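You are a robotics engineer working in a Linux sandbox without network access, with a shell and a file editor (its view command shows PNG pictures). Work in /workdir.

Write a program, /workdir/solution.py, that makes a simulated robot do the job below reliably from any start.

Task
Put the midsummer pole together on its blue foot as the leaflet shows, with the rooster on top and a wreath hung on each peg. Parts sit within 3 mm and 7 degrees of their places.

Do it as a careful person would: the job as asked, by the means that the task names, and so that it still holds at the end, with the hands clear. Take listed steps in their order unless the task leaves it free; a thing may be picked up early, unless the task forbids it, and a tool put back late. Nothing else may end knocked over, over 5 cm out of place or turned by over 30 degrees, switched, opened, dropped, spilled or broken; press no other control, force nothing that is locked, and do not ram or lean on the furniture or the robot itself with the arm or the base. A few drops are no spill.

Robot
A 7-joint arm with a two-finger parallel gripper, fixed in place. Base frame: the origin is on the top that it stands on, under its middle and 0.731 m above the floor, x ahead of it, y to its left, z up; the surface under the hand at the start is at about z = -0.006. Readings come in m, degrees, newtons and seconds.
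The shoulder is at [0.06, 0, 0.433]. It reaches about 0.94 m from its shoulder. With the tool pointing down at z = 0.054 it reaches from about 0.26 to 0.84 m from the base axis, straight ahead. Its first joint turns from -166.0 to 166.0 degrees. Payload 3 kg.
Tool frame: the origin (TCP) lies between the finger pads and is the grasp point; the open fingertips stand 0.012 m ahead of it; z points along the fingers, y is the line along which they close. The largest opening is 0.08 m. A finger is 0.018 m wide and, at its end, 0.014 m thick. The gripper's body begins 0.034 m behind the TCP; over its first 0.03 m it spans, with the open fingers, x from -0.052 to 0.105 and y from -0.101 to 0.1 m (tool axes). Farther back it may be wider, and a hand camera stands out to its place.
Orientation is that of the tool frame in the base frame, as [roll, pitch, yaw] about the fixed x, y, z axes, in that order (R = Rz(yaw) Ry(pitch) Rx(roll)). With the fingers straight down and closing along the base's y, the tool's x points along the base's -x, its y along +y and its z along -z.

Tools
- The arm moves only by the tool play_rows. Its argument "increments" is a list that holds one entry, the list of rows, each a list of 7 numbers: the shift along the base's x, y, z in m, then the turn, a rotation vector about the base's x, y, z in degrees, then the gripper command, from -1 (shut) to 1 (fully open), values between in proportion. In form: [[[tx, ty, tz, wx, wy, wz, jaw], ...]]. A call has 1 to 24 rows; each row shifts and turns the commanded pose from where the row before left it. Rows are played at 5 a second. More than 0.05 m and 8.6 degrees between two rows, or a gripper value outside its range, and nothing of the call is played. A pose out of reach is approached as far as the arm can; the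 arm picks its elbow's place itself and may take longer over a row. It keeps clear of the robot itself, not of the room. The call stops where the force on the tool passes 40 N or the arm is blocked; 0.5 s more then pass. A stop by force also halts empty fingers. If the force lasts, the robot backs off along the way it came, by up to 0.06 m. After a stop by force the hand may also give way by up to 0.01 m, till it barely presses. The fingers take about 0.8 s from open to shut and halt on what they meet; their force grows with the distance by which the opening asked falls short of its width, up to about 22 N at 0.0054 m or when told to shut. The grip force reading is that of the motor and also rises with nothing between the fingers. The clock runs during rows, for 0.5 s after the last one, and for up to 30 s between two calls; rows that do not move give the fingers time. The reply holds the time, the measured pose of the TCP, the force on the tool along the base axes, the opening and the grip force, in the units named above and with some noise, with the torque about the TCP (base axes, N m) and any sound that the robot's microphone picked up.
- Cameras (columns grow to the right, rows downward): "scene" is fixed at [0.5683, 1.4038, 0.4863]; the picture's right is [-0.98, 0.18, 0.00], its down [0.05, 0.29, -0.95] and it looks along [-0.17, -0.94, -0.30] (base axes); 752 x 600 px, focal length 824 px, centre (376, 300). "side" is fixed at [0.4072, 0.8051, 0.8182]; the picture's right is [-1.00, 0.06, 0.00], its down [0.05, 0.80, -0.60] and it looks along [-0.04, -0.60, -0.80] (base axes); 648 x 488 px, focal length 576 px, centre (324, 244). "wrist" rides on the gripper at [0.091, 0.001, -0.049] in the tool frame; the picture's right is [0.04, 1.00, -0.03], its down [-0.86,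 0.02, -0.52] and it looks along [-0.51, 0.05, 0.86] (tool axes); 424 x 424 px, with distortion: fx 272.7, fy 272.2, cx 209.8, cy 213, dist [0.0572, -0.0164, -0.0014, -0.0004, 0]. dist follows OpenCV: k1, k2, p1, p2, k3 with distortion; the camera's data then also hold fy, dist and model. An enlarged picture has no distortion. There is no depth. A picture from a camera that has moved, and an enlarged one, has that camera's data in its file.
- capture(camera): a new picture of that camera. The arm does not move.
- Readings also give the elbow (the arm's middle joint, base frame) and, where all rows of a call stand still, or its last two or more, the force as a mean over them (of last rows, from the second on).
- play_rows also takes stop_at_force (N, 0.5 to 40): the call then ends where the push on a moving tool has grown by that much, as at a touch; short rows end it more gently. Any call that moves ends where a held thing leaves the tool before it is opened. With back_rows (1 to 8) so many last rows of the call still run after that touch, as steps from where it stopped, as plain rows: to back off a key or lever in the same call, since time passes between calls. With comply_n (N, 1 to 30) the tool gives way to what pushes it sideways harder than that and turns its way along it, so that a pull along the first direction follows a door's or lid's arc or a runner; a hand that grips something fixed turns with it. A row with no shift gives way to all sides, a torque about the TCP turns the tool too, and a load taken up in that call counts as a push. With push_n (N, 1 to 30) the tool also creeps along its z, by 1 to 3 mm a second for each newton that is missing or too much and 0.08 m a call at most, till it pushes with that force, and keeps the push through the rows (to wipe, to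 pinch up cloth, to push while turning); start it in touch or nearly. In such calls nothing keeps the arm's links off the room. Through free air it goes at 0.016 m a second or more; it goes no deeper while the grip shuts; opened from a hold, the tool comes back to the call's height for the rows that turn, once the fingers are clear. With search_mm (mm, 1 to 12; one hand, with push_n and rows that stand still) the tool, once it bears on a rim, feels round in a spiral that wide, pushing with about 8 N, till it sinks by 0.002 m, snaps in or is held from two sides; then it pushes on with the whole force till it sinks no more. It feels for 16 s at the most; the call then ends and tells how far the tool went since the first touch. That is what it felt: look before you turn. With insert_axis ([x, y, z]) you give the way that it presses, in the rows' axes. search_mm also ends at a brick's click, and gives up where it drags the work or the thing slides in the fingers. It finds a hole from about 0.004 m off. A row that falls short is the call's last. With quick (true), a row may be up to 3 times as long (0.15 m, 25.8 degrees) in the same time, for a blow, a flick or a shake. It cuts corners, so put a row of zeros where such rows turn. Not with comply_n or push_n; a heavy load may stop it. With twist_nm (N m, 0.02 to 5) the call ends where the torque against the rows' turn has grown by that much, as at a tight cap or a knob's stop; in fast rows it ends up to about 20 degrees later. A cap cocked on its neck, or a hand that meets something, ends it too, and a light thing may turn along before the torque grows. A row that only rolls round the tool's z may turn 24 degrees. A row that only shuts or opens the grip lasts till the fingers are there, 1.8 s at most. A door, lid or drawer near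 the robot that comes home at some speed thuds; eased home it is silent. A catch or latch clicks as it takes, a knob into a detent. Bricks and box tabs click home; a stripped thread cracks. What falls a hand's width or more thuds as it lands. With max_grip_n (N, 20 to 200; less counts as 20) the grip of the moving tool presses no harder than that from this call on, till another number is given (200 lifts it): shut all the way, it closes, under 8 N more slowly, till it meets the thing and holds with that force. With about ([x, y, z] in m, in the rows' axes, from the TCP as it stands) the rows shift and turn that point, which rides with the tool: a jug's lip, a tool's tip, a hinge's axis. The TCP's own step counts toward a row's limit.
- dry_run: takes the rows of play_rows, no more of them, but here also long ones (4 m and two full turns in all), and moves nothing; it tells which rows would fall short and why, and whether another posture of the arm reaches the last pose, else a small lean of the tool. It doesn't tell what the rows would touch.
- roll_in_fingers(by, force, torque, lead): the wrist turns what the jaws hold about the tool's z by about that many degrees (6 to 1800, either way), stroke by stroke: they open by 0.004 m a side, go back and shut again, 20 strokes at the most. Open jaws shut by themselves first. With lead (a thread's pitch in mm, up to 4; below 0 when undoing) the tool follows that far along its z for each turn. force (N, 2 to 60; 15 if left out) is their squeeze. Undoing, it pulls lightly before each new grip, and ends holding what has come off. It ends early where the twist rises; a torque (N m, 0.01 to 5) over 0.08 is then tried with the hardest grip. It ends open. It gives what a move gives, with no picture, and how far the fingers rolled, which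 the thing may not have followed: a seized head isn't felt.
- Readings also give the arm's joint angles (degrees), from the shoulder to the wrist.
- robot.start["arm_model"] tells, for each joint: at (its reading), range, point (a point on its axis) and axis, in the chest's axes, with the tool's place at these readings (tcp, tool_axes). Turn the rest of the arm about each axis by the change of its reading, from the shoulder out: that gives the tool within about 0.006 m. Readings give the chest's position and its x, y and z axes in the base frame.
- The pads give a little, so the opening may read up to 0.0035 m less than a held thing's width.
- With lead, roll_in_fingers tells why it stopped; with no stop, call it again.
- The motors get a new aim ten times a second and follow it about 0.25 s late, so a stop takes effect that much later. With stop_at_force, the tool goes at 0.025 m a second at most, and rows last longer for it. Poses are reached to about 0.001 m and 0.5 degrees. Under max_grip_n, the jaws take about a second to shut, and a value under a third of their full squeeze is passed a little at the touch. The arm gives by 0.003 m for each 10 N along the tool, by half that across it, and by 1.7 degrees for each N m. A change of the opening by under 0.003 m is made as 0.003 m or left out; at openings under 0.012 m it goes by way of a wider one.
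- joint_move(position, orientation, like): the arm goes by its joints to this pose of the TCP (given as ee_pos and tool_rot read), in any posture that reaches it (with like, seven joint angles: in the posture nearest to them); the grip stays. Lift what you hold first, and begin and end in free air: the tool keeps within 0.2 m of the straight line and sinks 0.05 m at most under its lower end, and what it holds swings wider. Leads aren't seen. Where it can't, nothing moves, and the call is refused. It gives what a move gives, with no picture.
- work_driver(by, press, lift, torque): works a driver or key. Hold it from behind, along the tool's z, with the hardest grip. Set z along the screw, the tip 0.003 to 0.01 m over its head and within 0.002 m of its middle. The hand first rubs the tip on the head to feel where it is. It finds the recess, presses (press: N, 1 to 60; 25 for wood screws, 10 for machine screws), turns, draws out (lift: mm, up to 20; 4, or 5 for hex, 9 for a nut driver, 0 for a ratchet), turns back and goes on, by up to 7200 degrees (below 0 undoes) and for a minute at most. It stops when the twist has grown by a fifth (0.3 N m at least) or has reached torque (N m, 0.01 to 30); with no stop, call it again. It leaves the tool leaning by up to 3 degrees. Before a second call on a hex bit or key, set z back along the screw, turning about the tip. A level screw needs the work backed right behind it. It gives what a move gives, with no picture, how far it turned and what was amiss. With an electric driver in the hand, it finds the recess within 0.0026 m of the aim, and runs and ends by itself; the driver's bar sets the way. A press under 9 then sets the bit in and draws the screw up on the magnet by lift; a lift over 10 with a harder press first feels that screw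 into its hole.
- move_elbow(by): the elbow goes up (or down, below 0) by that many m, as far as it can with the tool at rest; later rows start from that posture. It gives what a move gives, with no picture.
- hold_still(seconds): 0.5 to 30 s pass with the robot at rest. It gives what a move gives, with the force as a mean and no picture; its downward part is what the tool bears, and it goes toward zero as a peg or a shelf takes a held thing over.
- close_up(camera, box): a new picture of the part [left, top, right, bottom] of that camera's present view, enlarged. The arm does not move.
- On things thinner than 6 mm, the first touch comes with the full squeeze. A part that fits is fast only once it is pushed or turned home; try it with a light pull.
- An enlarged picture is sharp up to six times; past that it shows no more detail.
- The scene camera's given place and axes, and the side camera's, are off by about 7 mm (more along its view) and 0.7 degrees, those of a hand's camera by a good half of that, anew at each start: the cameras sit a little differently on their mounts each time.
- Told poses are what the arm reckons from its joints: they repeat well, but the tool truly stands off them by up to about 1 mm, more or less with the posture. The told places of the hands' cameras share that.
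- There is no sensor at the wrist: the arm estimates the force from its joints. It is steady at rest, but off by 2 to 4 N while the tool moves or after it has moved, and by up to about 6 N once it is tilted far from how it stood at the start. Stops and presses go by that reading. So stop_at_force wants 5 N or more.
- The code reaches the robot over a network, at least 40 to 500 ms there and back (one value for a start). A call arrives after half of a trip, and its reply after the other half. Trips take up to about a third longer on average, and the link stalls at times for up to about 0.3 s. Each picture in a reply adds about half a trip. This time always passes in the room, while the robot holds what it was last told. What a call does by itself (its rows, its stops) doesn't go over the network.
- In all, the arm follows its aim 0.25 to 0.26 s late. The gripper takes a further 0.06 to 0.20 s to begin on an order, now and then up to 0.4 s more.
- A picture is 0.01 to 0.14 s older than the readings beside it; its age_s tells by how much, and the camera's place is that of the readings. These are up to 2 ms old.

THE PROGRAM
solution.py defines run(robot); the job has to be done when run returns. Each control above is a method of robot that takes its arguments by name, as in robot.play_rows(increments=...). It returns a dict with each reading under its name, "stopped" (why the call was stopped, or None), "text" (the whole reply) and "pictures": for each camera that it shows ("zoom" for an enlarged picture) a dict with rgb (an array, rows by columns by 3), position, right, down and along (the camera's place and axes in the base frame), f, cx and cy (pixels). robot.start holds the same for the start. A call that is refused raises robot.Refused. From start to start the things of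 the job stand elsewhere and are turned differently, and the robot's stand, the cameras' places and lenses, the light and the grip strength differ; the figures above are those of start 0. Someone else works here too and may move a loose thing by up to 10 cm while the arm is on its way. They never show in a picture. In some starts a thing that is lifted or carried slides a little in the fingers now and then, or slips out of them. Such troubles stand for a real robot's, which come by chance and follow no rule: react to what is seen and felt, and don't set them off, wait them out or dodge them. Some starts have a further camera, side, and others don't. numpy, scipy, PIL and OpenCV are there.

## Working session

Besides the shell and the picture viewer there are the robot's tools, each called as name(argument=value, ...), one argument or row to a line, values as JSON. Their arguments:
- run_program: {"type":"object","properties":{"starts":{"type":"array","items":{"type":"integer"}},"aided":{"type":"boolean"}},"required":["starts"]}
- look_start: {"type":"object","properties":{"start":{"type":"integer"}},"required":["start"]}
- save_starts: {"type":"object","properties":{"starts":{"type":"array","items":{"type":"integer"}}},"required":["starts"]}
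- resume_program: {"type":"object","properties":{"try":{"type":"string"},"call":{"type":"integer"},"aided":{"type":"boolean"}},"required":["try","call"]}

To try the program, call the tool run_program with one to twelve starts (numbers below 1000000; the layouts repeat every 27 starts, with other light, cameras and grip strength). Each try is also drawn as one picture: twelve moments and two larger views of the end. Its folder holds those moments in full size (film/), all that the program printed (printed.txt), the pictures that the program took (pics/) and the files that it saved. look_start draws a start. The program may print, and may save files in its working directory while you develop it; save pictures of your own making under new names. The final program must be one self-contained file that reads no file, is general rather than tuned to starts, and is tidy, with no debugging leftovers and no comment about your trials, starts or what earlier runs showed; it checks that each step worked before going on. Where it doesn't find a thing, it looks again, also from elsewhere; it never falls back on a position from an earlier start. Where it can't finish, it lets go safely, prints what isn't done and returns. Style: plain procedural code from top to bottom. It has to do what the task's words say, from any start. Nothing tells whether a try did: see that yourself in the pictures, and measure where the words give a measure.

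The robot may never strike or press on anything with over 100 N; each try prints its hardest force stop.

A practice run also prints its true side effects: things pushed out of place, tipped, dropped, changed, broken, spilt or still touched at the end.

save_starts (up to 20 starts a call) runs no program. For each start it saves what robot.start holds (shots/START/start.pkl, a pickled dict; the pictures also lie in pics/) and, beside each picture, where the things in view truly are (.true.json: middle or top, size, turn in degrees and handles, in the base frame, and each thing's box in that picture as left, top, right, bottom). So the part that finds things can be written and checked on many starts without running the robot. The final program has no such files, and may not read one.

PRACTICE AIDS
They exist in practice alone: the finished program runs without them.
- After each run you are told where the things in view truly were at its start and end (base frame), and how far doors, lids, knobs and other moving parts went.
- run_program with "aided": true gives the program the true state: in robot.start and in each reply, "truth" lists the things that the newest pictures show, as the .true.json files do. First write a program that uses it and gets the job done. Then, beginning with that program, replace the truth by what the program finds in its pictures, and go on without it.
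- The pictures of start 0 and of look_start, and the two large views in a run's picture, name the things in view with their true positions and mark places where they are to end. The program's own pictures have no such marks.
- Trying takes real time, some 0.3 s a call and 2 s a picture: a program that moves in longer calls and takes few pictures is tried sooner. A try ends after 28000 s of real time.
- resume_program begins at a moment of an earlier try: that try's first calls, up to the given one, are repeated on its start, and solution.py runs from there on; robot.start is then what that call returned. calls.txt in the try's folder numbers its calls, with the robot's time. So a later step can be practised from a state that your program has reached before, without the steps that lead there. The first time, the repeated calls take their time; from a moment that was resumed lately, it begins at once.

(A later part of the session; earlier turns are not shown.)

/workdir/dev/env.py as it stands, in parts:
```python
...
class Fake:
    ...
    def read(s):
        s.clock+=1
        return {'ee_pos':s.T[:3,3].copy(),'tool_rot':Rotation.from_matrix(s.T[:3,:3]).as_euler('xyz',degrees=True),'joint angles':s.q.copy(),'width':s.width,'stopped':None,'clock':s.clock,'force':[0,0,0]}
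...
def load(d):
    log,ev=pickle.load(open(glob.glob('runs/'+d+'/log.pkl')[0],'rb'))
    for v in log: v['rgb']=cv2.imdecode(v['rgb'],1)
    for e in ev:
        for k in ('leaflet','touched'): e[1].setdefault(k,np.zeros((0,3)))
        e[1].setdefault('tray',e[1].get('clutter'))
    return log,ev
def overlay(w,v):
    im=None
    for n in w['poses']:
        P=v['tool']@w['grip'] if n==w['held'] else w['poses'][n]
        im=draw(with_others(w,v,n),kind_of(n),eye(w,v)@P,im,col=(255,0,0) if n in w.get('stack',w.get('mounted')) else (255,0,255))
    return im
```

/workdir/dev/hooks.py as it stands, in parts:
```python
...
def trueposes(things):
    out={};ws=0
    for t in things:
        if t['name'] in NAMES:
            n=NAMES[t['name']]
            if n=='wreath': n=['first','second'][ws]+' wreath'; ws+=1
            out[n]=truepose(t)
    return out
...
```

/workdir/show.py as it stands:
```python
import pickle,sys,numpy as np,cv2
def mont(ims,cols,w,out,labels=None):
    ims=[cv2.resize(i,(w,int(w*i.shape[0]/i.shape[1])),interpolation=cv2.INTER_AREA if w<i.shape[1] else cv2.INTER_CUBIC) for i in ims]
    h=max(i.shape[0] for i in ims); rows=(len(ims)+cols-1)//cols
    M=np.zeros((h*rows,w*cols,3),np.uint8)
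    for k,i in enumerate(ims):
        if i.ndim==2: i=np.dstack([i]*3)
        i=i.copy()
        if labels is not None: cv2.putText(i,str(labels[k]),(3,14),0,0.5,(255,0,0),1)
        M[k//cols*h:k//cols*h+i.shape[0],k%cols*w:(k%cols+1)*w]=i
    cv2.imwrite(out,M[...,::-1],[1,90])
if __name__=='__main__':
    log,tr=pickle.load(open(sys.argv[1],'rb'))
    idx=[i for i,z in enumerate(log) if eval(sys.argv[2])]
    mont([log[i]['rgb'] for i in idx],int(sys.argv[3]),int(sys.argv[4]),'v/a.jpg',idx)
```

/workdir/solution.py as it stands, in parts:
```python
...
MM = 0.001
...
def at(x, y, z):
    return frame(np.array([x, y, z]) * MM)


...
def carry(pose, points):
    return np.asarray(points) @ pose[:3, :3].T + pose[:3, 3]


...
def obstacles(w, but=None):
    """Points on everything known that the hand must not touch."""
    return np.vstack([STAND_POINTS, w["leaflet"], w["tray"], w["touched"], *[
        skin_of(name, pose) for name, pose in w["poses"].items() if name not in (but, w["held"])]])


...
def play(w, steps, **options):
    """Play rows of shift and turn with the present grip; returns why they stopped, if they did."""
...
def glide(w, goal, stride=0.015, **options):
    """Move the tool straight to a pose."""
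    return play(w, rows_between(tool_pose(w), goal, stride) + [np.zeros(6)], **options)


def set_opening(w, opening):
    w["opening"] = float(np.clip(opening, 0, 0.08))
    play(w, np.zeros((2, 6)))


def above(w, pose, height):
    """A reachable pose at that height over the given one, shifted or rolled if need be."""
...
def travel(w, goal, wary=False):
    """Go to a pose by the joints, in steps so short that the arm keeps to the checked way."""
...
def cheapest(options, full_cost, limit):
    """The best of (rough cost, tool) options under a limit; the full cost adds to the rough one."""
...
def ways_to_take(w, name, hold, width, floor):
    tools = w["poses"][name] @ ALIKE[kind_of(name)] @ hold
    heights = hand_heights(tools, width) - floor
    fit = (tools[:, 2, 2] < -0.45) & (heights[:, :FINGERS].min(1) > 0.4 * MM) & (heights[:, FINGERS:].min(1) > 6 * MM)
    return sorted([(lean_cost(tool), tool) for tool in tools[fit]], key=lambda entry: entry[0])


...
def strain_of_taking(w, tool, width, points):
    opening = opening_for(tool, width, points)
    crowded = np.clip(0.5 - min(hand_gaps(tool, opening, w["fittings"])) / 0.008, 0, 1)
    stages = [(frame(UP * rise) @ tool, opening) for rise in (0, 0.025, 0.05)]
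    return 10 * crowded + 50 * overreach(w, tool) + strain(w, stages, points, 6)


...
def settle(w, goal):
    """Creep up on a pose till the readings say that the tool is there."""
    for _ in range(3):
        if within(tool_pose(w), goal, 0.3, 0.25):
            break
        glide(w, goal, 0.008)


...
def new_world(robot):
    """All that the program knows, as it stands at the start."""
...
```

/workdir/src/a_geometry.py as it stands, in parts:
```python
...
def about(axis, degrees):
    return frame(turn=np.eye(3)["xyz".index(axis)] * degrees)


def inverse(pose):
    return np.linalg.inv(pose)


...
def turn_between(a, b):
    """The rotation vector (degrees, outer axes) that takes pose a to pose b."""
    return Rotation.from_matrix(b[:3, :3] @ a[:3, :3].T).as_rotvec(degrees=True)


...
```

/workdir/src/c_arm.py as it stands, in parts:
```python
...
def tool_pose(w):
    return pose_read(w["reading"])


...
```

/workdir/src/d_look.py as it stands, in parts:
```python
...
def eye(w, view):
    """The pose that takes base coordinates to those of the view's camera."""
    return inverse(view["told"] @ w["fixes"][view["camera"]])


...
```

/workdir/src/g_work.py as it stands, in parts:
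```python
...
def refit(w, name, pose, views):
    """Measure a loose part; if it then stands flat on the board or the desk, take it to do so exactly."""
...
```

View /workdir/runs/024_start2704/film.png

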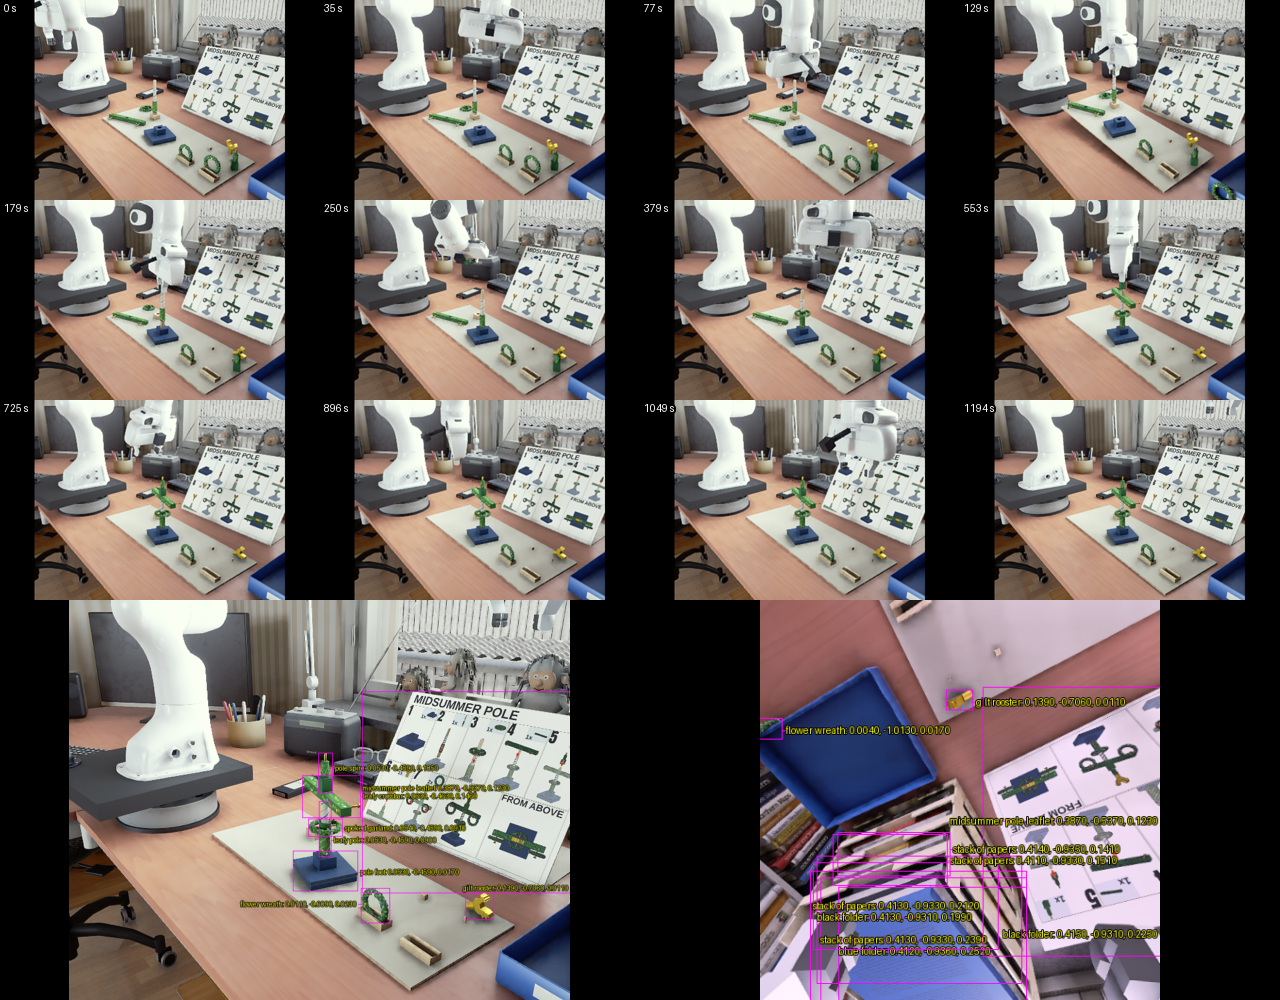

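```bash
cd /workdir && head -3 runs/024_start2704/calls.txt | cut -c1-250; awk '{print}' runs/024_start2704/calls.txt | sed -n 78,104p | cut -c1-200; ls runs/024_start2704/film; cat > dev/t13.py <<'EOF'
exec(open('dev/env.py').read())
log,ev=load('024_start2704'); ims=[]
for fn,w,a,tr in ev:
    if fn=='refit' and a[0]=='pole':
        P,sh=refit(w,'pole',a[1],[log[j] for j in a[2]]); print(a[2],sh,P[:3,3]*1000,turn_between(np.eye(4),P)); w['poses']['pole']=P
        print(' tool',(inverse(P)@tool_pose(w))[:3,3]*1000,turn_between(P,tool_pose(w)@about('x',180)))
        ims.append(cv2.resize(overlay(w,log[a[2][-1]]),(600,600)))
cv2.imwrite('v/a.jpg',np.hstack(ims)[...,::-1])
EOF
python3 - < dev/t13.py
```

```text
1 1.1 s play_rows
2 1.3 s close_up
3 3.3 s joint_move
78 103.2 s joint_move
79 104.9 s joint_move
80 106.5 s joint_move
81 106.7 s close_up
82 109.2 s play_rows
83 110.8 s joint_move
84 112.6 s joint_move
85 114.2 s joint_move
86 114.5 s close_up
87 116.0 s play_rows
88 117.2 s play_rows
89 120.2 s play_rows
90 120.4 s close_up
91 121.8 s play_rows
92 123.0 s play_rows
93 124.2 s play_rows
94 126.1 s play_rows
95 128.9 s play_rows
96 130.3 s joint_move
97 130.5 s close_up
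98 130.9 s close_up
99 133.4 s play_rows
100 134.8 s joint_move
101 135.0 s close_up
102 137.0 s joint_move
103 138.7 s joint_move
104 140.4 s joint_move
00_0s.png
01_35s.png
02_77s.png
03_129s.png
04_179s.png
05_250s.png
06_379s.png
07_553s.png
08_725s.png
09_896s.png
10_1049s.png
11_1194s.png
[23, 24] [0.83 0.85] [ 137.21 -329.14   -3.04] [-0.01  0.03  0.61]
 tool [ 14.18   3.06 248.05] [-0.12 -0.18 89.69]
[23, 24, 25] [0.83 0.85 0.81] [ 137.57 -328.66   -2.74] [0.02 0.04 0.56]
 tool [  0.09  -0.57 186.74] [  -0.22    0.5  -179.96]
[23, 24, 25, 26] [0.82 0.85 0.81 0.75] [ 137.37 -328.66   -3.06] [0.04 0.03 0.65]
 tool [  0.97   0.85 147.26] [  -0.67    0.05 -179.95]
```

View /workdir/v/a.jpg

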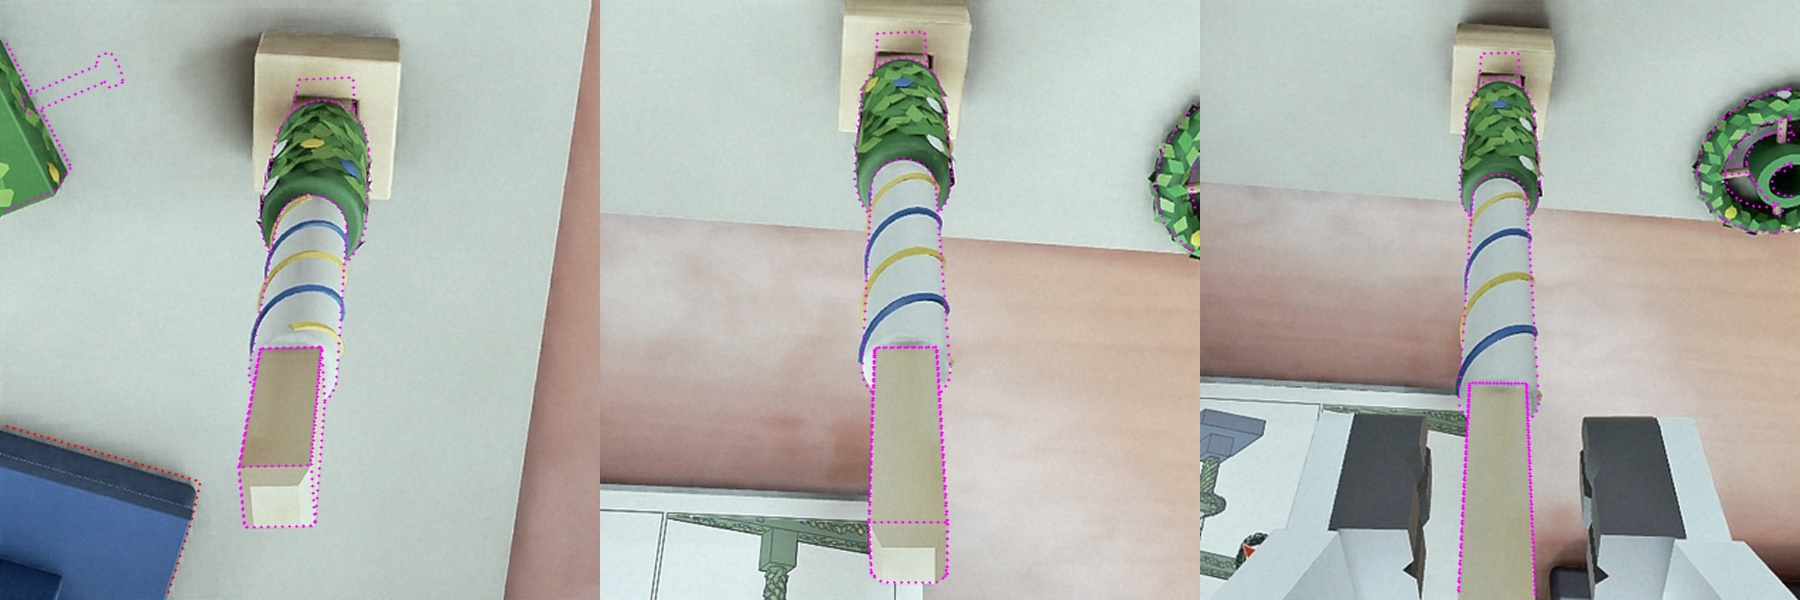

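```bash
cd /workdir && cat > dev/x1.py <<'EOF'

np.set_printoptions(precision=2,suppress=True,linewidth=200)
def run(robot):
    w={'robot':robot,'reading':robot.start,'opening':0,'held':None}
    T0=tool_pose(w)
    def rep(tag):
        T=tool_pose(w); tr=robot.capture(camera='scene')['truth']
        print(tag,(T[:3,3]-T0[:3,3])*1000,turn_between(T0,T),'tip',(carry(T,(0,0,.147))-carry(T0,(0,0,.147)))*1000,w['reading']['force'],w['reading']['torque'],[np.array(t['centre'])*1000 for t in tr if t['name'] in('spoked garland',)])
    rep('start')
    for k in range(5):
        play(w,[(0,0,0.0056,0,0,0)]+[np.zeros(6)]); rep(k)
    for k in range(3):
        play(w,[(0,0,-0.0056*5/3,0,0,0)]+[np.zeros(6)]); rep(k)
EOF
cat src/*.py dev/x1.py > solution.py
```

```text
(no output)
```

resume_program(
  try="024_start2704",
  call=94,
  aided=true,
)

```text
start 2704: the program ran to its end; ended at 139 s after 17 calls; force stops 0; side effects: wj pole is still touched; picture: runs/025_start2704/film.png
truly, at the start (base frame, m): pole foot middle [0.045, -0.454, 0.017], turned -110.0 degrees; leafy pole middle [0.138, -0.329, 0.078], turned -90.0 degrees; spoked garland middle [0.173, -0.233, 0.004], turned -171.0 degrees; leafy crossbar middle [0.031, -0.273, 0.004], turned -71.0 degrees; pole spire middle [0.077, -0.727, 0.028], turned 128.0 degrees; gilt rooster middle [0.14, -0.677, 0.018], turned 82.0 degrees; flower wreath middle [0.006, -0.606, 0.023], turned 85.0 degrees; flower wreath middle [0.017, -0.692, 0.023], turned 89.0 degrees
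truly, at the end (base frame, m): pole foot middle [0.048, -0.453, 0.017], turned -110.0 degrees; leafy pole middle [0.139, -0.329, 0.083], turned -90.0 degrees; spoked garland middle [0.177, -0.233, 0.004], turned -171.0 degrees; leafy crossbar middle [0.036, -0.272, 0.004], turned -71.0 degrees; pole spire middle [0.078, -0.726, 0.028], turned 127.0 degrees; gilt rooster middle [0.141, -0.677, 0.018], turned 82.0 degrees; flower wreath middle [0.008, -0.606, 0.023], turned 85.0 degrees; flower wreath middle [0.018, -0.693, 0.024], turned 88.0 degrees; midsummer pole board middle [0.072, -0.462, 0.004], turned -96.0 degrees; midsummer pole leaflet middle [0.387, -0.537, 0.123], turned -93.0 degrees; pocket diary middle [0.325, -0.089, -0.001], turned -85.0 degrees; disc player play key middle [0.491, -0.266, 0.031], slid to -0.0 (shut 0.0, open 0.002)
truly, parts that move: disc player play key slides from 0 (shut) to 2 (open) mm: -0 at the start, -0 to -0 on the way, -0 at the end
start [0. 0. 0.] [0. 0. 0.] tip [0. 0. 0.] [-0.5, 0.3, 0.3] [-0.1, -0.09, 0.02] [array([ 173., -233.,    4.])]
0 [-0.5  0.7  1.7] [-0.1 -0.1 -0.2] tip [-0.24  0.44  1.7 ] [-1.3, -0.6, -10.7] [-0.05, -0.22, -0.13] [array([ 173., -233.,    5.])]
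1 [-0.2  0.   7.5] [-0.1 -0.2 -0.6] tip [ 0.31 -0.26  7.5 ] [-1.4, -2.3, -11.5] [0.15, -0.09, -0.36] [array([ 174., -234.,   12.])]
2 [-0.9 -0.2 13.2] [ 0.  -0.1 -0.8] tip [-0.64 -0.21 13.2 ] [-2.5, -1.4, -11.8] [-0.05, -0.17, -0.48] [array([ 174., -234.,   18.])]
3 [-0.8 -0.2 22.8] [ 0.  -0.1 -0.8] tip [-0.54 -0.21 22.8 ] [-2.1, -0.8, -12.1] [-0.12, -0.11, -0.45] [array([ 174., -233.,   29.])]
4 [-0.8  0.  28.1] [ 0.  -0.1 -0.8] tip [-0.54 -0.01 28.1 ] [-2.0, -2.1, -12.7] [0.06, -0.01, -0.44] [array([ 174., -234.,   35.])]
0 [-0.4  0.9 19.4] [ 0.1  0.2 -0.2] tip [-0.91  1.15 19.4 ] [0.3, 0.4, -11.1] [0.02, 0.1, -0.13] [array([ 174., -233.,   24.])]
1 [ 0.1  0.6 10. ] [-0.   0.1 -0.1] tip [-0.16  0.6  10.  ] [-0.4, 0.3, -10.1] [0.03, -0.08, -0.07] [array([ 176., -233.,   11.])]
2 [ 0.7 -0.6  5.4] [-0.2  0.3 -0.1] tip [-0.07 -1.12  5.4 ] [2.8, 0.6, 1.3] [-0.13, 0.06, -0.23] [array([ 177., -233.,    4.])]
```

```bash
cd /workdir && sed -n 2,18p dev/hooks.py > dev/x2.py && cat >> dev/x2.py <<'EOF'
def true_world(robot):
    w=new_world(robot); tr=trueposes(robot.start['truth'])
    glide(w,above(w,tool_pose(w),0.36),0.04)
    tr={**trueposes(robot.capture(camera='scene')['truth']),**tr}
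    w['poses']=tr; w['ground']=tr['foot'][2,3]; w['fittings']=np.zeros((0,3))
    P=np.array([p[:2,3] for p in tr.values()]); m=P.mean(0); u=np.linalg.svd(P-m)[2][0]; q=(P-m)@u; w['strip']=(m+u*q.min(),m+u*q.max())
    return w
def true_grip(w,n):
    z,width={'pole':(147,8.5),'spire':(40,12),'rooster':(28,12)}[n]
    hold=at(0,0,z)@about('x',180); pts=obstacles(w,but=n)
    c,tool=cheapest(ways_to_take(w,n,hold,width*MM,w['ground']),lambda t:strain_of_taking(w,t,width*MM,pts),99)
    if tool is None: return None
    set_opening(w,width*MM+0.014); travel(w,at(0,0,45)@tool); glide(w,tool,0.008); settle(w,tool); set_opening(w,0)
    return tool
def run(robot):
    w=true_world(robot)
    for n in ('pole','spire','rooster'):
        if n not in w['poses']: continue
        tool=true_grip(w,n)
        if tool is None: continue
        z0=tool_pose(w)[2,3]; o=[w['reading']['force'][2]]
        for k in range(3):
            play(w,[(0,0,0.0015,0,0,0)]*2); o.append((round(float(tool_pose(w)[2,3]-z0)*1000,1),w['reading']['force'][2]))
        print(n,*o)
        glide(w,tool,0.003,stop_at_force=7); set_opening(w,0.025); glide(w,at(0,0,45)@tool)
EOF
cat src/*.py dev/x2.py > solution.py
```

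```text
(no output)
```

run_program(
  starts=[2700,2701,2702,2703,2704,2705,4,8],
  aided=true,
)

```text
start 2700: the program ran to its end; ended at 46 s after 35 calls; force stops 0; side effects: none; picture: runs/026_start2700/film.png
truly, at the start (base frame, m): pole foot middle [0.419, 0.272, 0.016], turned -117.0 degrees; leafy pole middle [0.516, 0.367, 0.078], turned -114.0 degrees; spoked garland middle [0.624, 0.449, 0.003], turned -147.0 degrees; leafy crossbar middle [0.47, 0.448, 0.004], turned 66.0 degrees; pole spire middle [0.277, 0.053, 0.028], turned -40.0 degrees; gilt rooster middle [0.327, 0.131, 0.017], turned 17.0 degrees; flower wreath middle [0.297, 0.167, 0.023], turned 46.0 degrees; flower wreath middle [0.222, 0.106, 0.023], turned 54.0 degrees; midsummer pole leaflet middle [0.623, 0.013, 0.123], turned -122.0 degrees; midsummer pole board middle [0.404, 0.27, 0.003], turned -126.0 degrees; pocket diary middle [0.743, 0.349, -0.002], turned -119.0 degrees
truly, at the end (base frame, m): pole foot middle [0.419, 0.272, 0.016], turned -117.0 degrees; leafy pole middle [0.516, 0.366, 0.078], turned -114.0 degrees; spoked garland middle [0.624, 0.449, 0.003], turned -147.0 degrees; leafy crossbar middle [0.47, 0.448, 0.004], turned 66.0 degrees; pole spire middle [0.277, 0.053, 0.028], turned -40.0 degrees; gilt rooster middle [0.329, 0.13, 0.017], turned 17.0 degrees; flower wreath middle [0.297, 0.167, 0.023], turned 46.0 degrees; flower wreath middle [0.222, 0.106, 0.023], turned 54.0 degrees; midsummer pole board middle [0.404, 0.27, 0.003], turned -126.0 degrees; midsummer pole leaflet middle [0.623, 0.013, 0.123], turned -122.0 degrees; in tray middle [0.17, -0.149, 0.013], turned -130.0 degrees
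truly, parts that move: disc player play key slides from 0 (shut) to 2 (open) mm: -0 at the start, -0 to -0 on the way, -0 at the end
pole -1.0 (3.1, -1.0) (6.6, -0.7) (9.4, -2.0)
rooster -1.6 (2.7, -2.1) (6.1, -0.6) (8.8, -1.8)

start 2701: the program ran to its end; ended at 65 s after 50 calls; force stops 0; side effects: none; picture: runs/026_start2701/film.png
truly, at the start (base frame, m): pole foot middle [0.422, -0.24, 0.016], turned -78.0 degrees; leafy pole middle [0.363, -0.134, 0.078], turned -118.0 degrees; spoked garland middle [0.293, 0.014, 0.003], turned -62.0 degrees; leafy crossbar middle [0.226, -0.171, 0.004], turned 137.0 degrees; pole spire middle [0.538, -0.378, 0.028], turned 150.0 degrees; gilt rooster middle [0.645, -0.376, 0.017], turned -76.0 degrees; flower wreath middle [0.455, -0.411, 0.023], turned 126.0 degrees; flower wreath middle [0.517, -0.481, 0.023], turned 124.0 degrees; midsummer pole leaflet middle [0.727, -0.068, 0.123], turned -52.0 degrees; midsummer pole board middle [0.406, -0.253, 0.003], turned -48.0 degrees; disc player play key middle [0.559, 0.179, 0.03], slid to -0.0 (shut 0.0, open 0.002); pocket diary middle [0.319, 0.193, -0.002], turned -36.0 degrees; folded glasses middle [0.517, 0.302, 0.052], turned -19.0 degrees
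truly, at the end (base frame, m): pole foot middle [0.422, -0.24, 0.016], turned -78.0 degrees; leafy pole middle [0.363, -0.135, 0.078], turned -118.0 degrees; spoked garland middle [0.293, 0.014, 0.003], turned -62.0 degrees; leafy crossbar middle [0.226, -0.171, 0.004], turned 137.0 degrees; pole spire middle [0.538, -0.379, 0.028], turned 150.0 degrees; gilt rooster middle [0.645, -0.377, 0.017], turned -76.0 degrees; flower wreath middle [0.455, -0.411, 0.023], turned 126.0 degrees; flower wreath middle [0.517, -0.481, 0.023], turned 124.0 degrees; in tray middle [0.754, -0.532, 0.013], turned -49.0 degrees; midsummer pole board middle [0.406, -0.253, 0.003], turned -48.0 degrees; midsummer pole leaflet middle [0.727, -0.068, 0.123], turned -52.0 degrees; cream folder middle [0.991, -0.334, 0.011], turned -48.0 degrees; right letter trays middle [0.991, -0.336, 0.122], turned -49.0 degrees; stack of papers middle [0.991, -0.335, 0.238], turned -48.0 degrees; blue folder middle [0.992, -0.338, 0.251], turned -48.0 degrees; sponge middle [0.947, -0.07, 0.007]
truly, parts that move: disc player play key slides from 0 (shut) to 2 (open) mm: -0 at the start, -0 to -0 on the way, -0 at the end
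pole 2.8 (2.5, 1.6) (5.8, 1.3) (8.6, 1.8)
spire 2.2 (2.5, 1.3) (6.3, 0.9) (8.7, 2.0)
rooster 1.1 (3.3, 1.2) (5.7, 0.0) (9.1, 1.0)

start 2702: the program ran to its end; ended at 81 s after 52 calls; force stops 0; side effects: none; picture: runs/026_start2702/film.png
truly, at the start (base frame, m): pole foot middle [0.459, 0.092, 0.016], turned -172.0 degrees; leafy pole middle [0.33, 0.176, 0.078], turned 82.0 degrees; spoked garland middle [0.556, 0.151, 0.003], turned -146.0 degrees; leafy crossbar middle [0.281, 0.045, 0.004], turned -178.0 degrees; pole spire middle [0.709, 0.138, 0.028], turned 106.0 degrees; gilt rooster middle [0.629, 0.199, 0.017], turned -10.0 degrees; flower wreath middle [0.606, 0.031, 0.023], turned 161.0 degrees; flower wreath middle [0.703, 0.033, 0.023], turned 171.0 degrees; midsummer pole board middle [0.468, 0.116, 0.003], turned -2.0 degrees; midsummer pole leaflet middle [0.519, 0.48, 0.123], turned 1.0 degrees
truly, at the end (base frame, m): pole foot middle [0.459, 0.092, 0.016], turned -172.0 degrees; leafy pole middle [0.33, 0.176, 0.078], turned 83.0 degrees; spoked garland middle [0.556, 0.151, 0.003], turned -146.0 degrees; leafy crossbar middle [0.281, 0.045, 0.004], turned -178.0 degrees; pole spire middle [0.71, 0.139, 0.028], turned 106.0 degrees; gilt rooster middle [0.63, 0.199, 0.017], turned -10.0 degrees; flower wreath middle [0.606, 0.031, 0.023], turned 161.0 degrees; flower wreath middle [0.703, 0.033, 0.023], turned 171.0 degrees; midsummer pole board middle [0.468, 0.116, 0.003], turned -2.0 degrees; in tray middle [0.915, 0.186, 0.013], turned -1.0 degrees; midsummer pole leaflet middle [0.519, 0.48, 0.123], turned 1.0 degrees; stack of papers middle [0.906, 0.49, 0.076], turned -2.0 degrees; stack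 of papers middle [0.906, 0.492, 0.086], turned 0.0 degrees; red folder middle [0.911, 0.489, 0.066], turned -1.0 degrees; stack of papers middle [0.909, 0.489, 0.022], turned 0.0 degrees; cream folder middle [0.906, 0.492, 0.011], turned 0.0 degrees
pole 0.4 (3.0, -1.6) (5.9, -1.5) (9.1, -2.3)
spire -0.2 (2.2, 0.1) (5.6, 0.0) (8.8, -1.0)
rooster 0.8 (2.1, 0.0) (5.8, -0.1) (8.8, -1.5)

start 2703: the program ran to its end; ended at 28 s after 19 calls; force stops 0; side effects: none; picture: runs/026_start2703/film.png
truly, at the start (base frame, m): pole foot middle [0.399, 0.083, 0.02], turned -167.0 degrees; leafy pole middle [0.297, 0.179, 0.082], turned -101.0 degrees; spoked garland middle [0.209, 0.225, 0.007], turned -30.0 degrees; leafy crossbar middle [0.26, 0.064, 0.008], turned -178.0 degrees; pole spire middle [0.738, 0.16, 0.032], turned 84.0 degrees; gilt rooster middle [0.671, 0.089, 0.021], turned -45.0 degrees; flower wreath middle [0.601, 0.048, 0.027], turned 177.0 degrees; flower wreath middle [0.693, 0.044, 0.027], turned -4.0 degrees; midsummer pole board middle [0.455, 0.105, 0.007], turned -3.0 degrees
truly, at the end (base frame, m): pole foot middle [0.399, 0.083, 0.02], turned -167.0 degrees; leafy pole middle [0.297, 0.179, 0.082], turned -101.0 degrees; spoked garland middle [0.209, 0.225, 0.007], turned -30.0 degrees; leafy crossbar middle [0.26, 0.064, 0.008], turned -178.0 degrees; pole spire middle [0.764, 0.16, 0.02], turned 77.0 degrees; gilt rooster middle [0.671, 0.089, 0.021], turned -45.0 degrees; flower wreath middle [0.601, 0.048, 0.027], turned 177.0 degrees; flower wreath middle [0.693, 0.044, 0.027], turned -4.0 degrees; in tray middle [0.921, 0.173, 0.017], turned -3.0 degrees; midsummer pole board middle [0.455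, 0.105, 0.007], turned -3.0 degrees; midsummer pole leaflet middle [0.518, 0.448, 0.127], turned -6.0 degrees; stack of papers middle [0.911, 0.467, 0.026], turned -2.0 degrees; cream folder middle [0.909, 0.47, 0.015], turned -2.0 degrees; stack of papers middle [0.914, 0.469, 0.004], turned -3.0 degrees; right letter trays middle [0.91, 0.469, 0.126], turned -3.0 degrees
spire 0.4 (2.8, -1.2) (5.9, -0.6) (9.2, -0.1)

start 2704: the program ran to its end; ended at 70 s after 50 calls; force stops 0; side effects: none; picture: runs/026_start2704/film.png
truly, at the start (base frame, m): pole foot middle [0.045, -0.454, 0.017], turned -110.0 degrees; leafy pole middle [0.138, -0.329, 0.078], turned -90.0 degrees; spoked garland middle [0.173, -0.233, 0.004], turned -171.0 degrees; leafy crossbar middle [0.031, -0.273, 0.004], turned -71.0 degrees; pole spire middle [0.077, -0.727, 0.028], turned 128.0 degrees; gilt rooster middle [0.14, -0.677, 0.018], turned 82.0 degrees; flower wreath middle [0.006, -0.606, 0.023], turned 85.0 degrees; flower wreath middle [0.017, -0.692, 0.023], turned 89.0 degrees
truly, at the end (base frame, m): pole foot middle [0.045, -0.454, 0.017], turned -110.0 degrees; leafy pole middle [0.138, -0.328, 0.078], turned -90.0 degrees; spoked garland middle [0.173, -0.233, 0.004], turned -171.0 degrees; leafy crossbar middle [0.031, -0.273, 0.004], turned -71.0 degrees; pole spire middle [0.076, -0.727, 0.028], turned 128.0 degrees; gilt rooster middle [0.14, -0.677, 0.018], turned 82.0 degrees; flower wreath middle [0.006, -0.606, 0.023], turned 85.0 degrees; flower wreath middle [0.017, -0.692, 0.023], turned 89.0 degrees; midsummer pole board middle [0.07, -0.463, 0.004], turned -95.0 degrees; in tray middle [0.116, -0.931, 0.013], turned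 -95.0 degrees; midsummer pole leaflet middle [0.387, -0.537, 0.123], turned -93.0 degrees; stack of papers middle [0.413, -0.931, 0.077], turned -96.0 degrees; stack of papers middle [0.415, -0.931, 0.087], turned -94.0 degrees; red folder middle [0.411, -0.937, 0.067], turned -95.0 degrees; stack of papers middle [0.411, -0.934, 0.022], turned -95.0 degrees; orange folder middle [0.413, -0.932, 0.132], turned -95.0 degrees
truly, parts that move: disc player play key slides from 0 (shut) to 2 (open) mm: -0 at the start, -0 to -0 on the way, -0 at the end
pole 1.7 (3.0, 1.8) (5.8, 0.9) (9.4, 1.7)
spire 1.0 (2.3, -0.6) (5.6, -0.7) (8.7, 0.7)
rooster 0.8 (3.4, 0.3) (5.9, 1.3) (9.1, 0.7)

start 2705: the program ran to its end; ended at 25 s after 19 calls; force stops 0; side effects: none; picture: runs/026_start2705/film.png
truly, at the start (base frame, m): pole foot middle [0.454, 0.129, 0.019], turned -75.0 degrees; leafy pole middle [0.28, 0.194, 0.08], turned -178.0 degrees; spoked garland middle [0.332, 0.195, 0.006], turned -30.0 degrees; leafy crossbar middle [0.235, 0.062, 0.006], turned 10.0 degrees; pole spire middle [0.685, 0.25, 0.03], turned 116.0 degrees; gilt rooster middle [0.602, 0.248, 0.02], turned 72.0 degrees; flower wreath middle [0.572, 0.1, 0.025], turned -178.0 degrees; flower wreath middle [0.664, 0.103, 0.025], turned -178.0 degrees; midsummer pole board middle [0.422, 0.144, 0.006], turned 2.0 degrees
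truly, at the end (base frame, m): pole foot middle [0.454, 0.129, 0.019], turned -75.0 degrees; leafy pole middle [0.28, 0.194, 0.08], turned -178.0 degrees; spoked garland middle [0.332, 0.195, 0.006], turned -30.0 degrees; leafy crossbar middle [0.235, 0.062, 0.006], turned 10.0 degrees; pole spire middle [0.685, 0.25, 0.03], turned 117.0 degrees; gilt rooster middle [0.602, 0.248, 0.02], turned 72.0 degrees; flower wreath middle [0.572, 0.1, 0.025], turned -178.0 degrees; flower wreath middle [0.664, 0.103, 0.025], turned -178.0 degrees; in tray middle [0.864, 0.224, 0.015], turned 11.0 degrees; midsummer pole board middle [0.422, 0.144, 0.006], turned 2.0 degrees; midsummer pole leaflet middle [0.476, 0.495, 0.125], turned 3.0 degrees; stack of papers middle [0.842, 0.545, 0.079], turned 1.0 degrees; stack of papers middle [0.842, 0.547, 0.089], turned 3.0 degrees; red folder middle [0.848, 0.544, 0.069], turned 2.0 degrees; orange folder middle [0.843, 0.546, 0.134], turned 3.0 degrees; stack of papers middle [0.845, 0.544, 0.024], turned 3.0 degrees
spire 0.5 (2.6, -1.3) (5.4, -1.0) (9.0, -0.7)

start 4: the program ran to its end; ended at 71 s after 50 calls; force stops 0; side effects: none; picture: runs/026_start4/film.png
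truly, at the start (base frame, m): pole foot middle [0.045, -0.454, 0.016], turned -110.0 degrees; leafy pole middle [0.138, -0.329, 0.078], turned -90.0 degrees; spoked garland middle [0.173, -0.233, 0.003], turned -171.0 degrees; leafy crossbar middle [0.031, -0.273, 0.004], turned -71.0 degrees; pole spire middle [0.077, -0.727, 0.028], turned 128.0 degrees; gilt rooster middle [0.14, -0.677, 0.017], turned 82.0 degrees; flower wreath middle [0.006, -0.606, 0.022], turned 85.0 degrees; flower wreath middle [0.017, -0.692, 0.022], turned 89.0 degrees; midsummer pole board middle [0.07, -0.463, 0.003], turned -95.0 degrees; midsummer pole leaflet middle [0.387, -0.537, 0.123], turned -93.0 degrees
truly, at the end (base frame, m): pole foot middle [0.045, -0.454, 0.016], turned -110.0 degrees; leafy pole middle [0.137, -0.329, 0.078], turned -91.0 degrees; spoked garland middle [0.173, -0.233, 0.003], turned -171.0 degrees; leafy crossbar middle [0.031, -0.273, 0.004], turned -71.0 degrees; pole spire middle [0.076, -0.727, 0.028], turned 128.0 degrees; gilt rooster middle [0.141, -0.677, 0.017], turned 82.0 degrees; flower wreath middle [0.006, -0.606, 0.022], turned 85.0 degrees; flower wreath middle [0.017, -0.692, 0.022], turned 89.0 degrees; midsummer pole board middle [0.07, -0.463, 0.003], turned -95.0 degrees; in tray middle [0.116, -0.931, 0.013], turned -95.0 degrees; midsummer pole leaflet middle [0.387, -0.537, 0.123], turned -93.0 degrees; stack of papers middle [0.413, -0.931, 0.076], turned -96.0 degrees; stack of papers middle [0.415, -0.931, 0.086], turned -94.0 degrees; stack of papers middle [0.411, -0.934, 0.022], turned -95.0 degrees; cream folder middle [0.414, -0.932, 0.011], turned -94.0 degrees; stack of papers middle [0.412, -0.937, 0.0], turned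 -95.0 degrees
truly, parts that move: disc player play key slides from 0 (shut) to 2 (open) mm: -0 at the start, -0 to -0 on the way, -0 at the end
pole 0.1 (2.5, -0.5) (5.8, -0.9) (8.3, -1.3)
spire -1.0 (2.4, -2.1) (6.1, -3.3) (8.3, -2.7)
rooster 0.4 (3.0, -0.6) (6.1, -1.9) (8.9, -2.5)

start 8: the program ran to its end; ended at 29 s after 19 calls; force stops 0; side effects: none; picture: runs/026_start8/film.png
truly, at the start (base frame, m): pole foot middle [0.41, 0.223, 0.02], turned 85.0 degrees; leafy pole middle [0.568, 0.248, 0.082], turned 42.0 degrees; spoked garland middle [0.674, 0.32, 0.007], turned 59.0 degrees; leafy crossbar middle [0.534, 0.352, 0.008], turned -156.0 degrees; pole spire middle [0.287, -0.055, 0.032], turned 162.0 degrees; gilt rooster middle [0.279, 0.044, 0.021], turned -159.0 degrees; flower wreath middle [0.284, 0.133, 0.026], turned -136.0 degrees; flower wreath middle [0.217, 0.099, 0.026], turned 49.0 degrees; midsummer pole leaflet middle [0.586, -0.093, 0.127], turned -143.0 degrees; midsummer pole board middle [0.427, 0.195, 0.007], turned -138.0 degrees; pocket diary middle [0.769, 0.212, 0.002], turned -75.0 degrees; disc player play key middle [0.87, 0.054, 0.034], slid to -0.0 (shut 0.0, open 0.002); ink pad middle [0.717, -0.237, 0.0], turned -106.0 degrees; mobile phone middle [0.844, -0.123, -0.001], turned -43.0 degrees; black folder middle [0.363, -0.383, 0.229], turned -138.0 degrees; stack of papers middle [0.36, -0.383, 0.242], turned -138.0 degrees
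truly, at the end (base frame, m): pole foot middle [0.41, 0.223, 0.02], turned 85.0 degrees; leafy pole middle [0.569, 0.249, 0.082], turned 42.0 degrees; spoked garland middle [0.674, 0.32, 0.007], turned 59.0 degrees; leafy crossbar middle [0.534, 0.352, 0.008], turned -156.0 degrees; pole spire middle [0.287, -0.055, 0.032], turned 162.0 degrees; gilt rooster middle [0.279, 0.044, 0.021], turned -159.0 degrees; flower wreath middle [0.284, 0.133, 0.026], turned -136.0 degrees; flower wreath middle [0.217, 0.099, 0.026], turned 49.0 degrees; midsummer pole board middle [0.427, 0.195, 0.007], turned -138.0 degrees; pocket diary middle [0.769, 0.212, 0.002], turned -75.0 degrees; midsummer pole leaflet middle [0.586, -0.093, 0.127], turned -143.0 degrees; disc player play key middle [0.87, 0.054, 0.034], slid to -0.0 (shut 0.0, open 0.002)
truly, parts that move: disc player play key slides from 0 (shut) to 2 (open) mm: -0 at the start, -0 to -0 on the way, -0 at the end
pole 0.7 (3.3, 0.8) (5.6, 1.0) (9.3, 1.1)
```

```bash
cd /workdir && cat > dev/x1.py <<'EOF'

np.set_printoptions(precision=2,suppress=True,linewidth=200)
def run(robot):
    w={'robot':robot,'reading':robot.start,'opening':0,'held':None}
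    T0=tool_pose(w); print(T0[:3,3]*1000,w['reading']['tool_rot'],w['reading']['width'])
    def rep(tag):
        T=tool_pose(w)
        print(tag,(T[:3,3]-T0[:3,3])*1000,turn_between(T0,T),w['reading']['force'],w['reading']['torque'],(w['reading']['stopped'] or '')[:20])
    rep('start')
    glide(w,at(0,0,12)@T0,0.003,stop_at_force=6); rep('up')
    glide(w,T0,0.003); rep('down')
    set_opening(w,0.016); rep('open'); set_opening(w,0); rep('shut')
    glide(w,at(0,0,12)@T0,0.003,stop_at_force=6); rep('up')
    if w['reading']['stopped']:
        for a in (2,-4):
            glide(w,tool_pose(w)@about('z',a)); rep('turn')
EOF
cat src/*.py dev/x1.py > solution.py
```

```text
(no output)
```

resume_program(
  try="024_start2704",
  call=94,
)

```text
start 2704: the program ran to its end; ended at 133 s after 5 calls; force stops 0; side effects: wj pole is still touched; picture: runs/027_start2704/film.png
truly, at the start (base frame, m): pole foot middle [0.045, -0.454, 0.017], turned -110.0 degrees; leafy pole middle [0.138, -0.329, 0.078], turned -90.0 degrees; spoked garland middle [0.173, -0.233, 0.004], turned -171.0 degrees; leafy crossbar middle [0.031, -0.273, 0.004], turned -71.0 degrees; pole spire middle [0.077, -0.727, 0.028], turned 128.0 degrees; gilt rooster middle [0.14, -0.677, 0.018], turned 82.0 degrees; flower wreath middle [0.006, -0.606, 0.023], turned 85.0 degrees; flower wreath middle [0.017, -0.692, 0.023], turned 89.0 degrees
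truly, at the end (base frame, m): pole foot middle [0.045, -0.454, 0.017], turned -110.0 degrees; leafy pole middle [0.137, -0.329, 0.091], turned -90.0 degrees; spoked garland middle [0.173, -0.233, 0.004], turned -171.0 degrees; leafy crossbar middle [0.031, -0.273, 0.004], turned -71.0 degrees; pole spire middle [0.077, -0.727, 0.028], turned 128.0 degrees; gilt rooster middle [0.14, -0.677, 0.018], turned 82.0 degrees; flower wreath middle [0.006, -0.606, 0.023], turned 85.0 degrees; flower wreath middle [0.017, -0.692, 0.024], turned 89.0 degrees; midsummer pole board middle [0.069, -0.463, 0.004], turned -95.0 degrees; midsummer pole leaflet middle [0.387, -0.537, 0.123], turned -93.0 degrees; pocket diary middle [0.325, -0.089, -0.001], turned -85.0 degrees
[ 137.8 -328.5  143.1] [-180.0, 0.3, -179.4] 0.0084
start [0. 0. 0.] [0. 0. 0.] [-0.5, 0.3, 0.3] [-0.1, -0.09, 0.02] 
up [-0.2  0.2  0.3] [ 0.  -0.   0.1] [-1.7, 0.9, 1.6] [-0.04, -0.08, 0.26] stopped in row 3: th
down [ 0.  -0.2  0.2] [0.1 0.1 0. ] [-2.0, 1.6, 1.2] [-0.11, -0.1, 0.22] 
open [ 0.  -0.1  0.2] [0.1 0.1 0. ] [-1.6, 1.7, 1.3] [-0.09, -0.11, 0.24] 
shut [ 0.  -0.1  0.1] [0.1 0.1 0. ] [-1.4, 1.6, 1.3] [-0.12, -0.1, 0.21] 
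up [ 0.  -0.3 12.2] [0.1 0.1 0. ] [-0.7, 2.2, 1.2] [-0.25, -0.1, 0.03]
```

```bash
cd /workdir && for s in 2700 2705; do echo == $s; sed -n '/locate first wreath/,$p' runs/024_start$s/out.txt | sed 's/ st\[[^]]*\]//; s/ga\[.*ro\[[^]]*\][^ ]*//; s/foo\[.*roo\[[^]]*\]//' | cut -c1-170; done
```

```text
== 2700
[479] locate first wreath [296.79 168.66  20.16] [0.75 0.72] up -0.00 low -3.5 cpu 1
[479]   plan 4.0 h191 t12 h214 t-45 [24.68 16.45  0.  ] cpu 2
[500]   picked, width 8.8 [296.92 168.56  72.22]
[518]   e57 grip [-1.5 0.8 -1.1] [-2.2 10.3 -1.3] 31 [0.61 0.54] [0.73 0.68] at [ -1. -35.4  6.5]
[518]   e59 grip [ 0.9 -0.2 -0.9] [ 0. -1.7 1.1] 31 [0.58 0.54] [0.74 0.68] at [ -2.1 -35.5  6.5]
[528]   e61 grip [ 2.5 0.3 -1.6] [ 1.2 2.1 -0.6] 31 [0.73 0.55] [0.76 0.74] at [ -0.4 -24.  5.8]
[533]   e63 grip [ 0.5 0. -0.9] [-1.7 -1.9 -0.1] 31 [0.7  0.59] [0.76 0.74] at [ -2.6 -22.3  7.5]
[539]   e65 grip [-0.4 -0.5 1.1] [2.3 0.8 0.6] 31 [0.67 0.59] [0.76 0.78] at [ 1.3 -23.8  5.7]
[571]   e66 inspect first wreath err [405.83 203.12 125.5 ]  fi[0.77 0.73]2.6/1
[571]   regrip h214 t-51 [-26.59 -13.15  -0.  ] cpu 3
[592]   e68 grip [-2.6 0.8 0. ] [-1.2 -9.2 -0.4] 31 [0.73 0.57] [0.74 0.77] at [-2.1 -0.7 2.1]
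[592]   e70 grip [ 0. -0.2 0. ] [-0.2 1.  0.6] 31 [0.74 0.59] [0.74 0.78] at [-2.3 -0.8 2.1]
Trying again: the first wreath did not sit well.
[605]   e72 grip [ 0.6 -0.1 -1.2] [-0.8 -1.2 0.3] 31 [0.62 0.57] [0.7  0.71] at [ -1.7 -36.  8.7]
[612]   e74 grip [-0.4 0.2 1.2] [ 0.6 4.6 -1. ] 31 [0.54 0.57] [0.73 0.64] at [ -0.7 -23.6  6.9]
[612]   e76 grip [-0.2 0.3 0.3] [ 0.  0.5 -0.6] 31 [0.55 0.59] [0.72 0.65] at [ -0.6 -23.4  6.6]
[620]   e78 grip [-0.3 0. -0.3] [ 0. -2.1 -0.2] 31 [0.6  0.57] [0.71 0.71] at [ 1.3 -22.4  7.4]
[626]   e80 grip [ 0.1 -0.2 -0.2] [ 0.4 -0.8 0.7] 31 [0.61 0.62] [0.7  0.71] at [ -0.5 -23.1  6.6]
[656]   e81 inspect first wreath err [405.56 202.05 123.39]  fi[0.75 0.78]2.1/2
[679] locate second wreath [222.28 106.47  23.4 ] [0.76 0.64] up -0.01 low -0.3 cpu 1
[679]   plan 12.5 h110 t31 h116 t33 [ 0.   11.23 -0.45] cpu 9
[701]   again [222.56 106.95  22.89] [0.74 0.63 0.64 0.55]
[708]   picked, width 51.7 [221.92 107.13  73.58]
[721]   e87 grip [ 0. -0.2 0. ] [0.1 0.4 0.1] 1 [0.75 0.68] [0.8  0.72] at [ -1.2 -37.7  6.6]
[726]   e89 grip [-0.3 0.  0.2] [0.2 0.2 0.6] 1 [0.71 0.66] [0.8  0.75] at [ 0.3 -23.8  7.1]
[753]   e90 inspect second wreath err [464.41 322.   130.92]  fi[0.   0.69]1.9/2 se[0.77 0.74]1.1/9
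[753]   regrip h15 t-45 [ 26.59 -13.15   0.  ] cpu 3
[770]   e92 grip [11.1 -0.3 13.1] [ 0.9 13.6 0.7] 31 [0.   0.67] [0.73 0.75] at [ 0.7  0.9 -12.9]
[770]   e94 grip [ 4.8 -0.1 -1.9] [ 0.7 -1.2 0.6] 31 [0.  0.7] [0.7  0.75] at [ 5.7  0.1 -14.4]
Trying again: the second wreath did not sit well.
Trying again: the second wreath is askew in the fingers.
Trying again: the second wreath is askew in the fingers.
     stop 811.7 stopped in row 1 [-0.3, 0.1, -1.0] [-307.  116.9 -83.1]
Trying again: the second wreath is not where it was seen.
[855] recognise True cpu 1  fir[406.14 204.03 124.36] sec[355.35 163.31  23.7 ]
Trying again: the second wreath is not where it was seen.
[914] recognise True cpu 1  fir[406.14 204.03 124.36] sec[445.78 -50.83  23.7 ]
[930] locate second wreath [445.74 -54.09  19.11] [0.75 0.71] up 0.02 low -4.5 cpu 2
[930]   plan 15.1 h332 t10 h204 t55 [-23.55   2.49   0.  ] cpu 14
     stop 967.7 stopped in row 1 [-0.3, 1.9, 0.0] 
Trying again: the hand touched something beside the board.
[987] locate second wreath [445.7  -53.59  19.13] [0.7  0.59] up 0.01 low -4.5 cpu 2
[987]   plan 15.8 h155 t-12 h204 t55 [18.1  14.91  0.  ] cpu 10
     stop 1011.1 stopped in row 1 [0.5, 3.4, 0.5] 
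Trying again: the hand touched something beside the board.
[1024] locate second wreath [446.76 -53.76  17.51] [0.73 0.75] up 0.02 low -6.1 cpu 1
[1024]   plan 20.2 h333 t41 h204 t55 [-21.64  -9.62  -0.  ] cpu 10
[1054]   picked, width 8.8 [446.39 -53.77  68.73]
[1066]   e116 grip [-0.1 0.1 -0.5] [-0.3 0.  0.3] 1 [0.   0.76] [0.77 0.76] at [ 1. -37.6  6.7]
[1071]   e118 grip [0. 0.1 0. ] [-0.3 0.5 0. ] 1 [0.   0.76] [0.72 0.82] at [ 0.4 -22.3  7.5]
[1097]   e119 inspect second wreath err [464.37 322.24 129.95]  fi[0.   0.71]2.9/2 se[0.76 0.74]1.3/1
[1106]   e120 inspect first wreath err [408.69 206.97 130.99]  fi[0.77 0.75]2.0/2 se[0.67 0.69]1.3/1
The midsummer pole is put together.
== 2705
[480] locate first wreath [571.73  99.65  25.92] [0.68 0.67] up 0.00 low -0.0 cpu 1
[480]   plan 13.3 h261 t-30 h272 t-30 [ 0.    5.23 -9.95] cpu 4
[500]   again [571.54  99.02  26.34] [0.68 0.67 0.62 0.53]
[508]   picked, width 52.1 [570.77  99.    76.89]
[512]   e59 grip [ 1.9 0. -1.4] [-0.3 1.6 0.5] 1 [0.71 0.74] [0.77 0.82] at [ 0.5 -40.1  7.2]
[518]   e61 grip [-0.2 0.  0.1] [-0.4 -0.4 0.5] 1 [0.74 0.72] [0.72 0.83] at [ -0.6 -22.2  7.3]
[539]   e62 inspect first wreath err [396.31  91.19 132.94]  fi[0.75 0.76]1.4/0
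[551] locate second wreath [663.02 102.39  26.48] [0.65 0.67] up 0.00 low 0.5 cpu 1
[551]   plan 3.5 h353 t0 h0 t-44 [-28.1   9.5   0. ] cpu 1
[571]   picked, width 8.4 [663.01 103.49  76.78]
[574]   e68 grip [ 0.3 -0.3 -0.6] [0.9 1.5 0.2] 1 [0.78 0.81] [0.83 0.73] at [ -0.8 -38.2  6.3]
[580]   e70 grip [ 1.5 0.2 -1. ] [-0.6 -1.4 -0.2] 1 [0.72 0.81] [0.84 0.76] at [ 0. -22.8  7. ]
[604]   e71 inspect second wreath err [522.81 124.54 134.23]  fi[0.78 0.78]1.0/1 se[0.76 0.72]3.2/1
[604]   regrip h1 t-45 [ 26.59 -13.15   0.  ] cpu 3
[620]   e73 grip [ 1.9 0.5 -1.6] [-1.8 0.3 -0.4] 1 [0.73 0.81] [0.83 0.78] at [ 0.3 -0.4 5.7]
Trying again: the second wreath did not sit well.
[627]   e75 grip [-1.4 -0.9 1.2] [2.7 1.1 1. ] 1 [0.76 0.78] [0.84 0.78] at [ -0.8 -36.4  6.3]
[633]   e77 grip [ 1.5 0.1 -0.9] [-0.6 0.1 -0.1] 1 [0.75 0.8 ] [0.84 0.78] at [ -0.3 -23.2  6.9]
[658]   e78 inspect second wreath err [522.15 125.05 134.84]  fi[0.79 0.77]1.4/1 se[0.76 0.78]2.1/0
The midsummer pole is put together.
```

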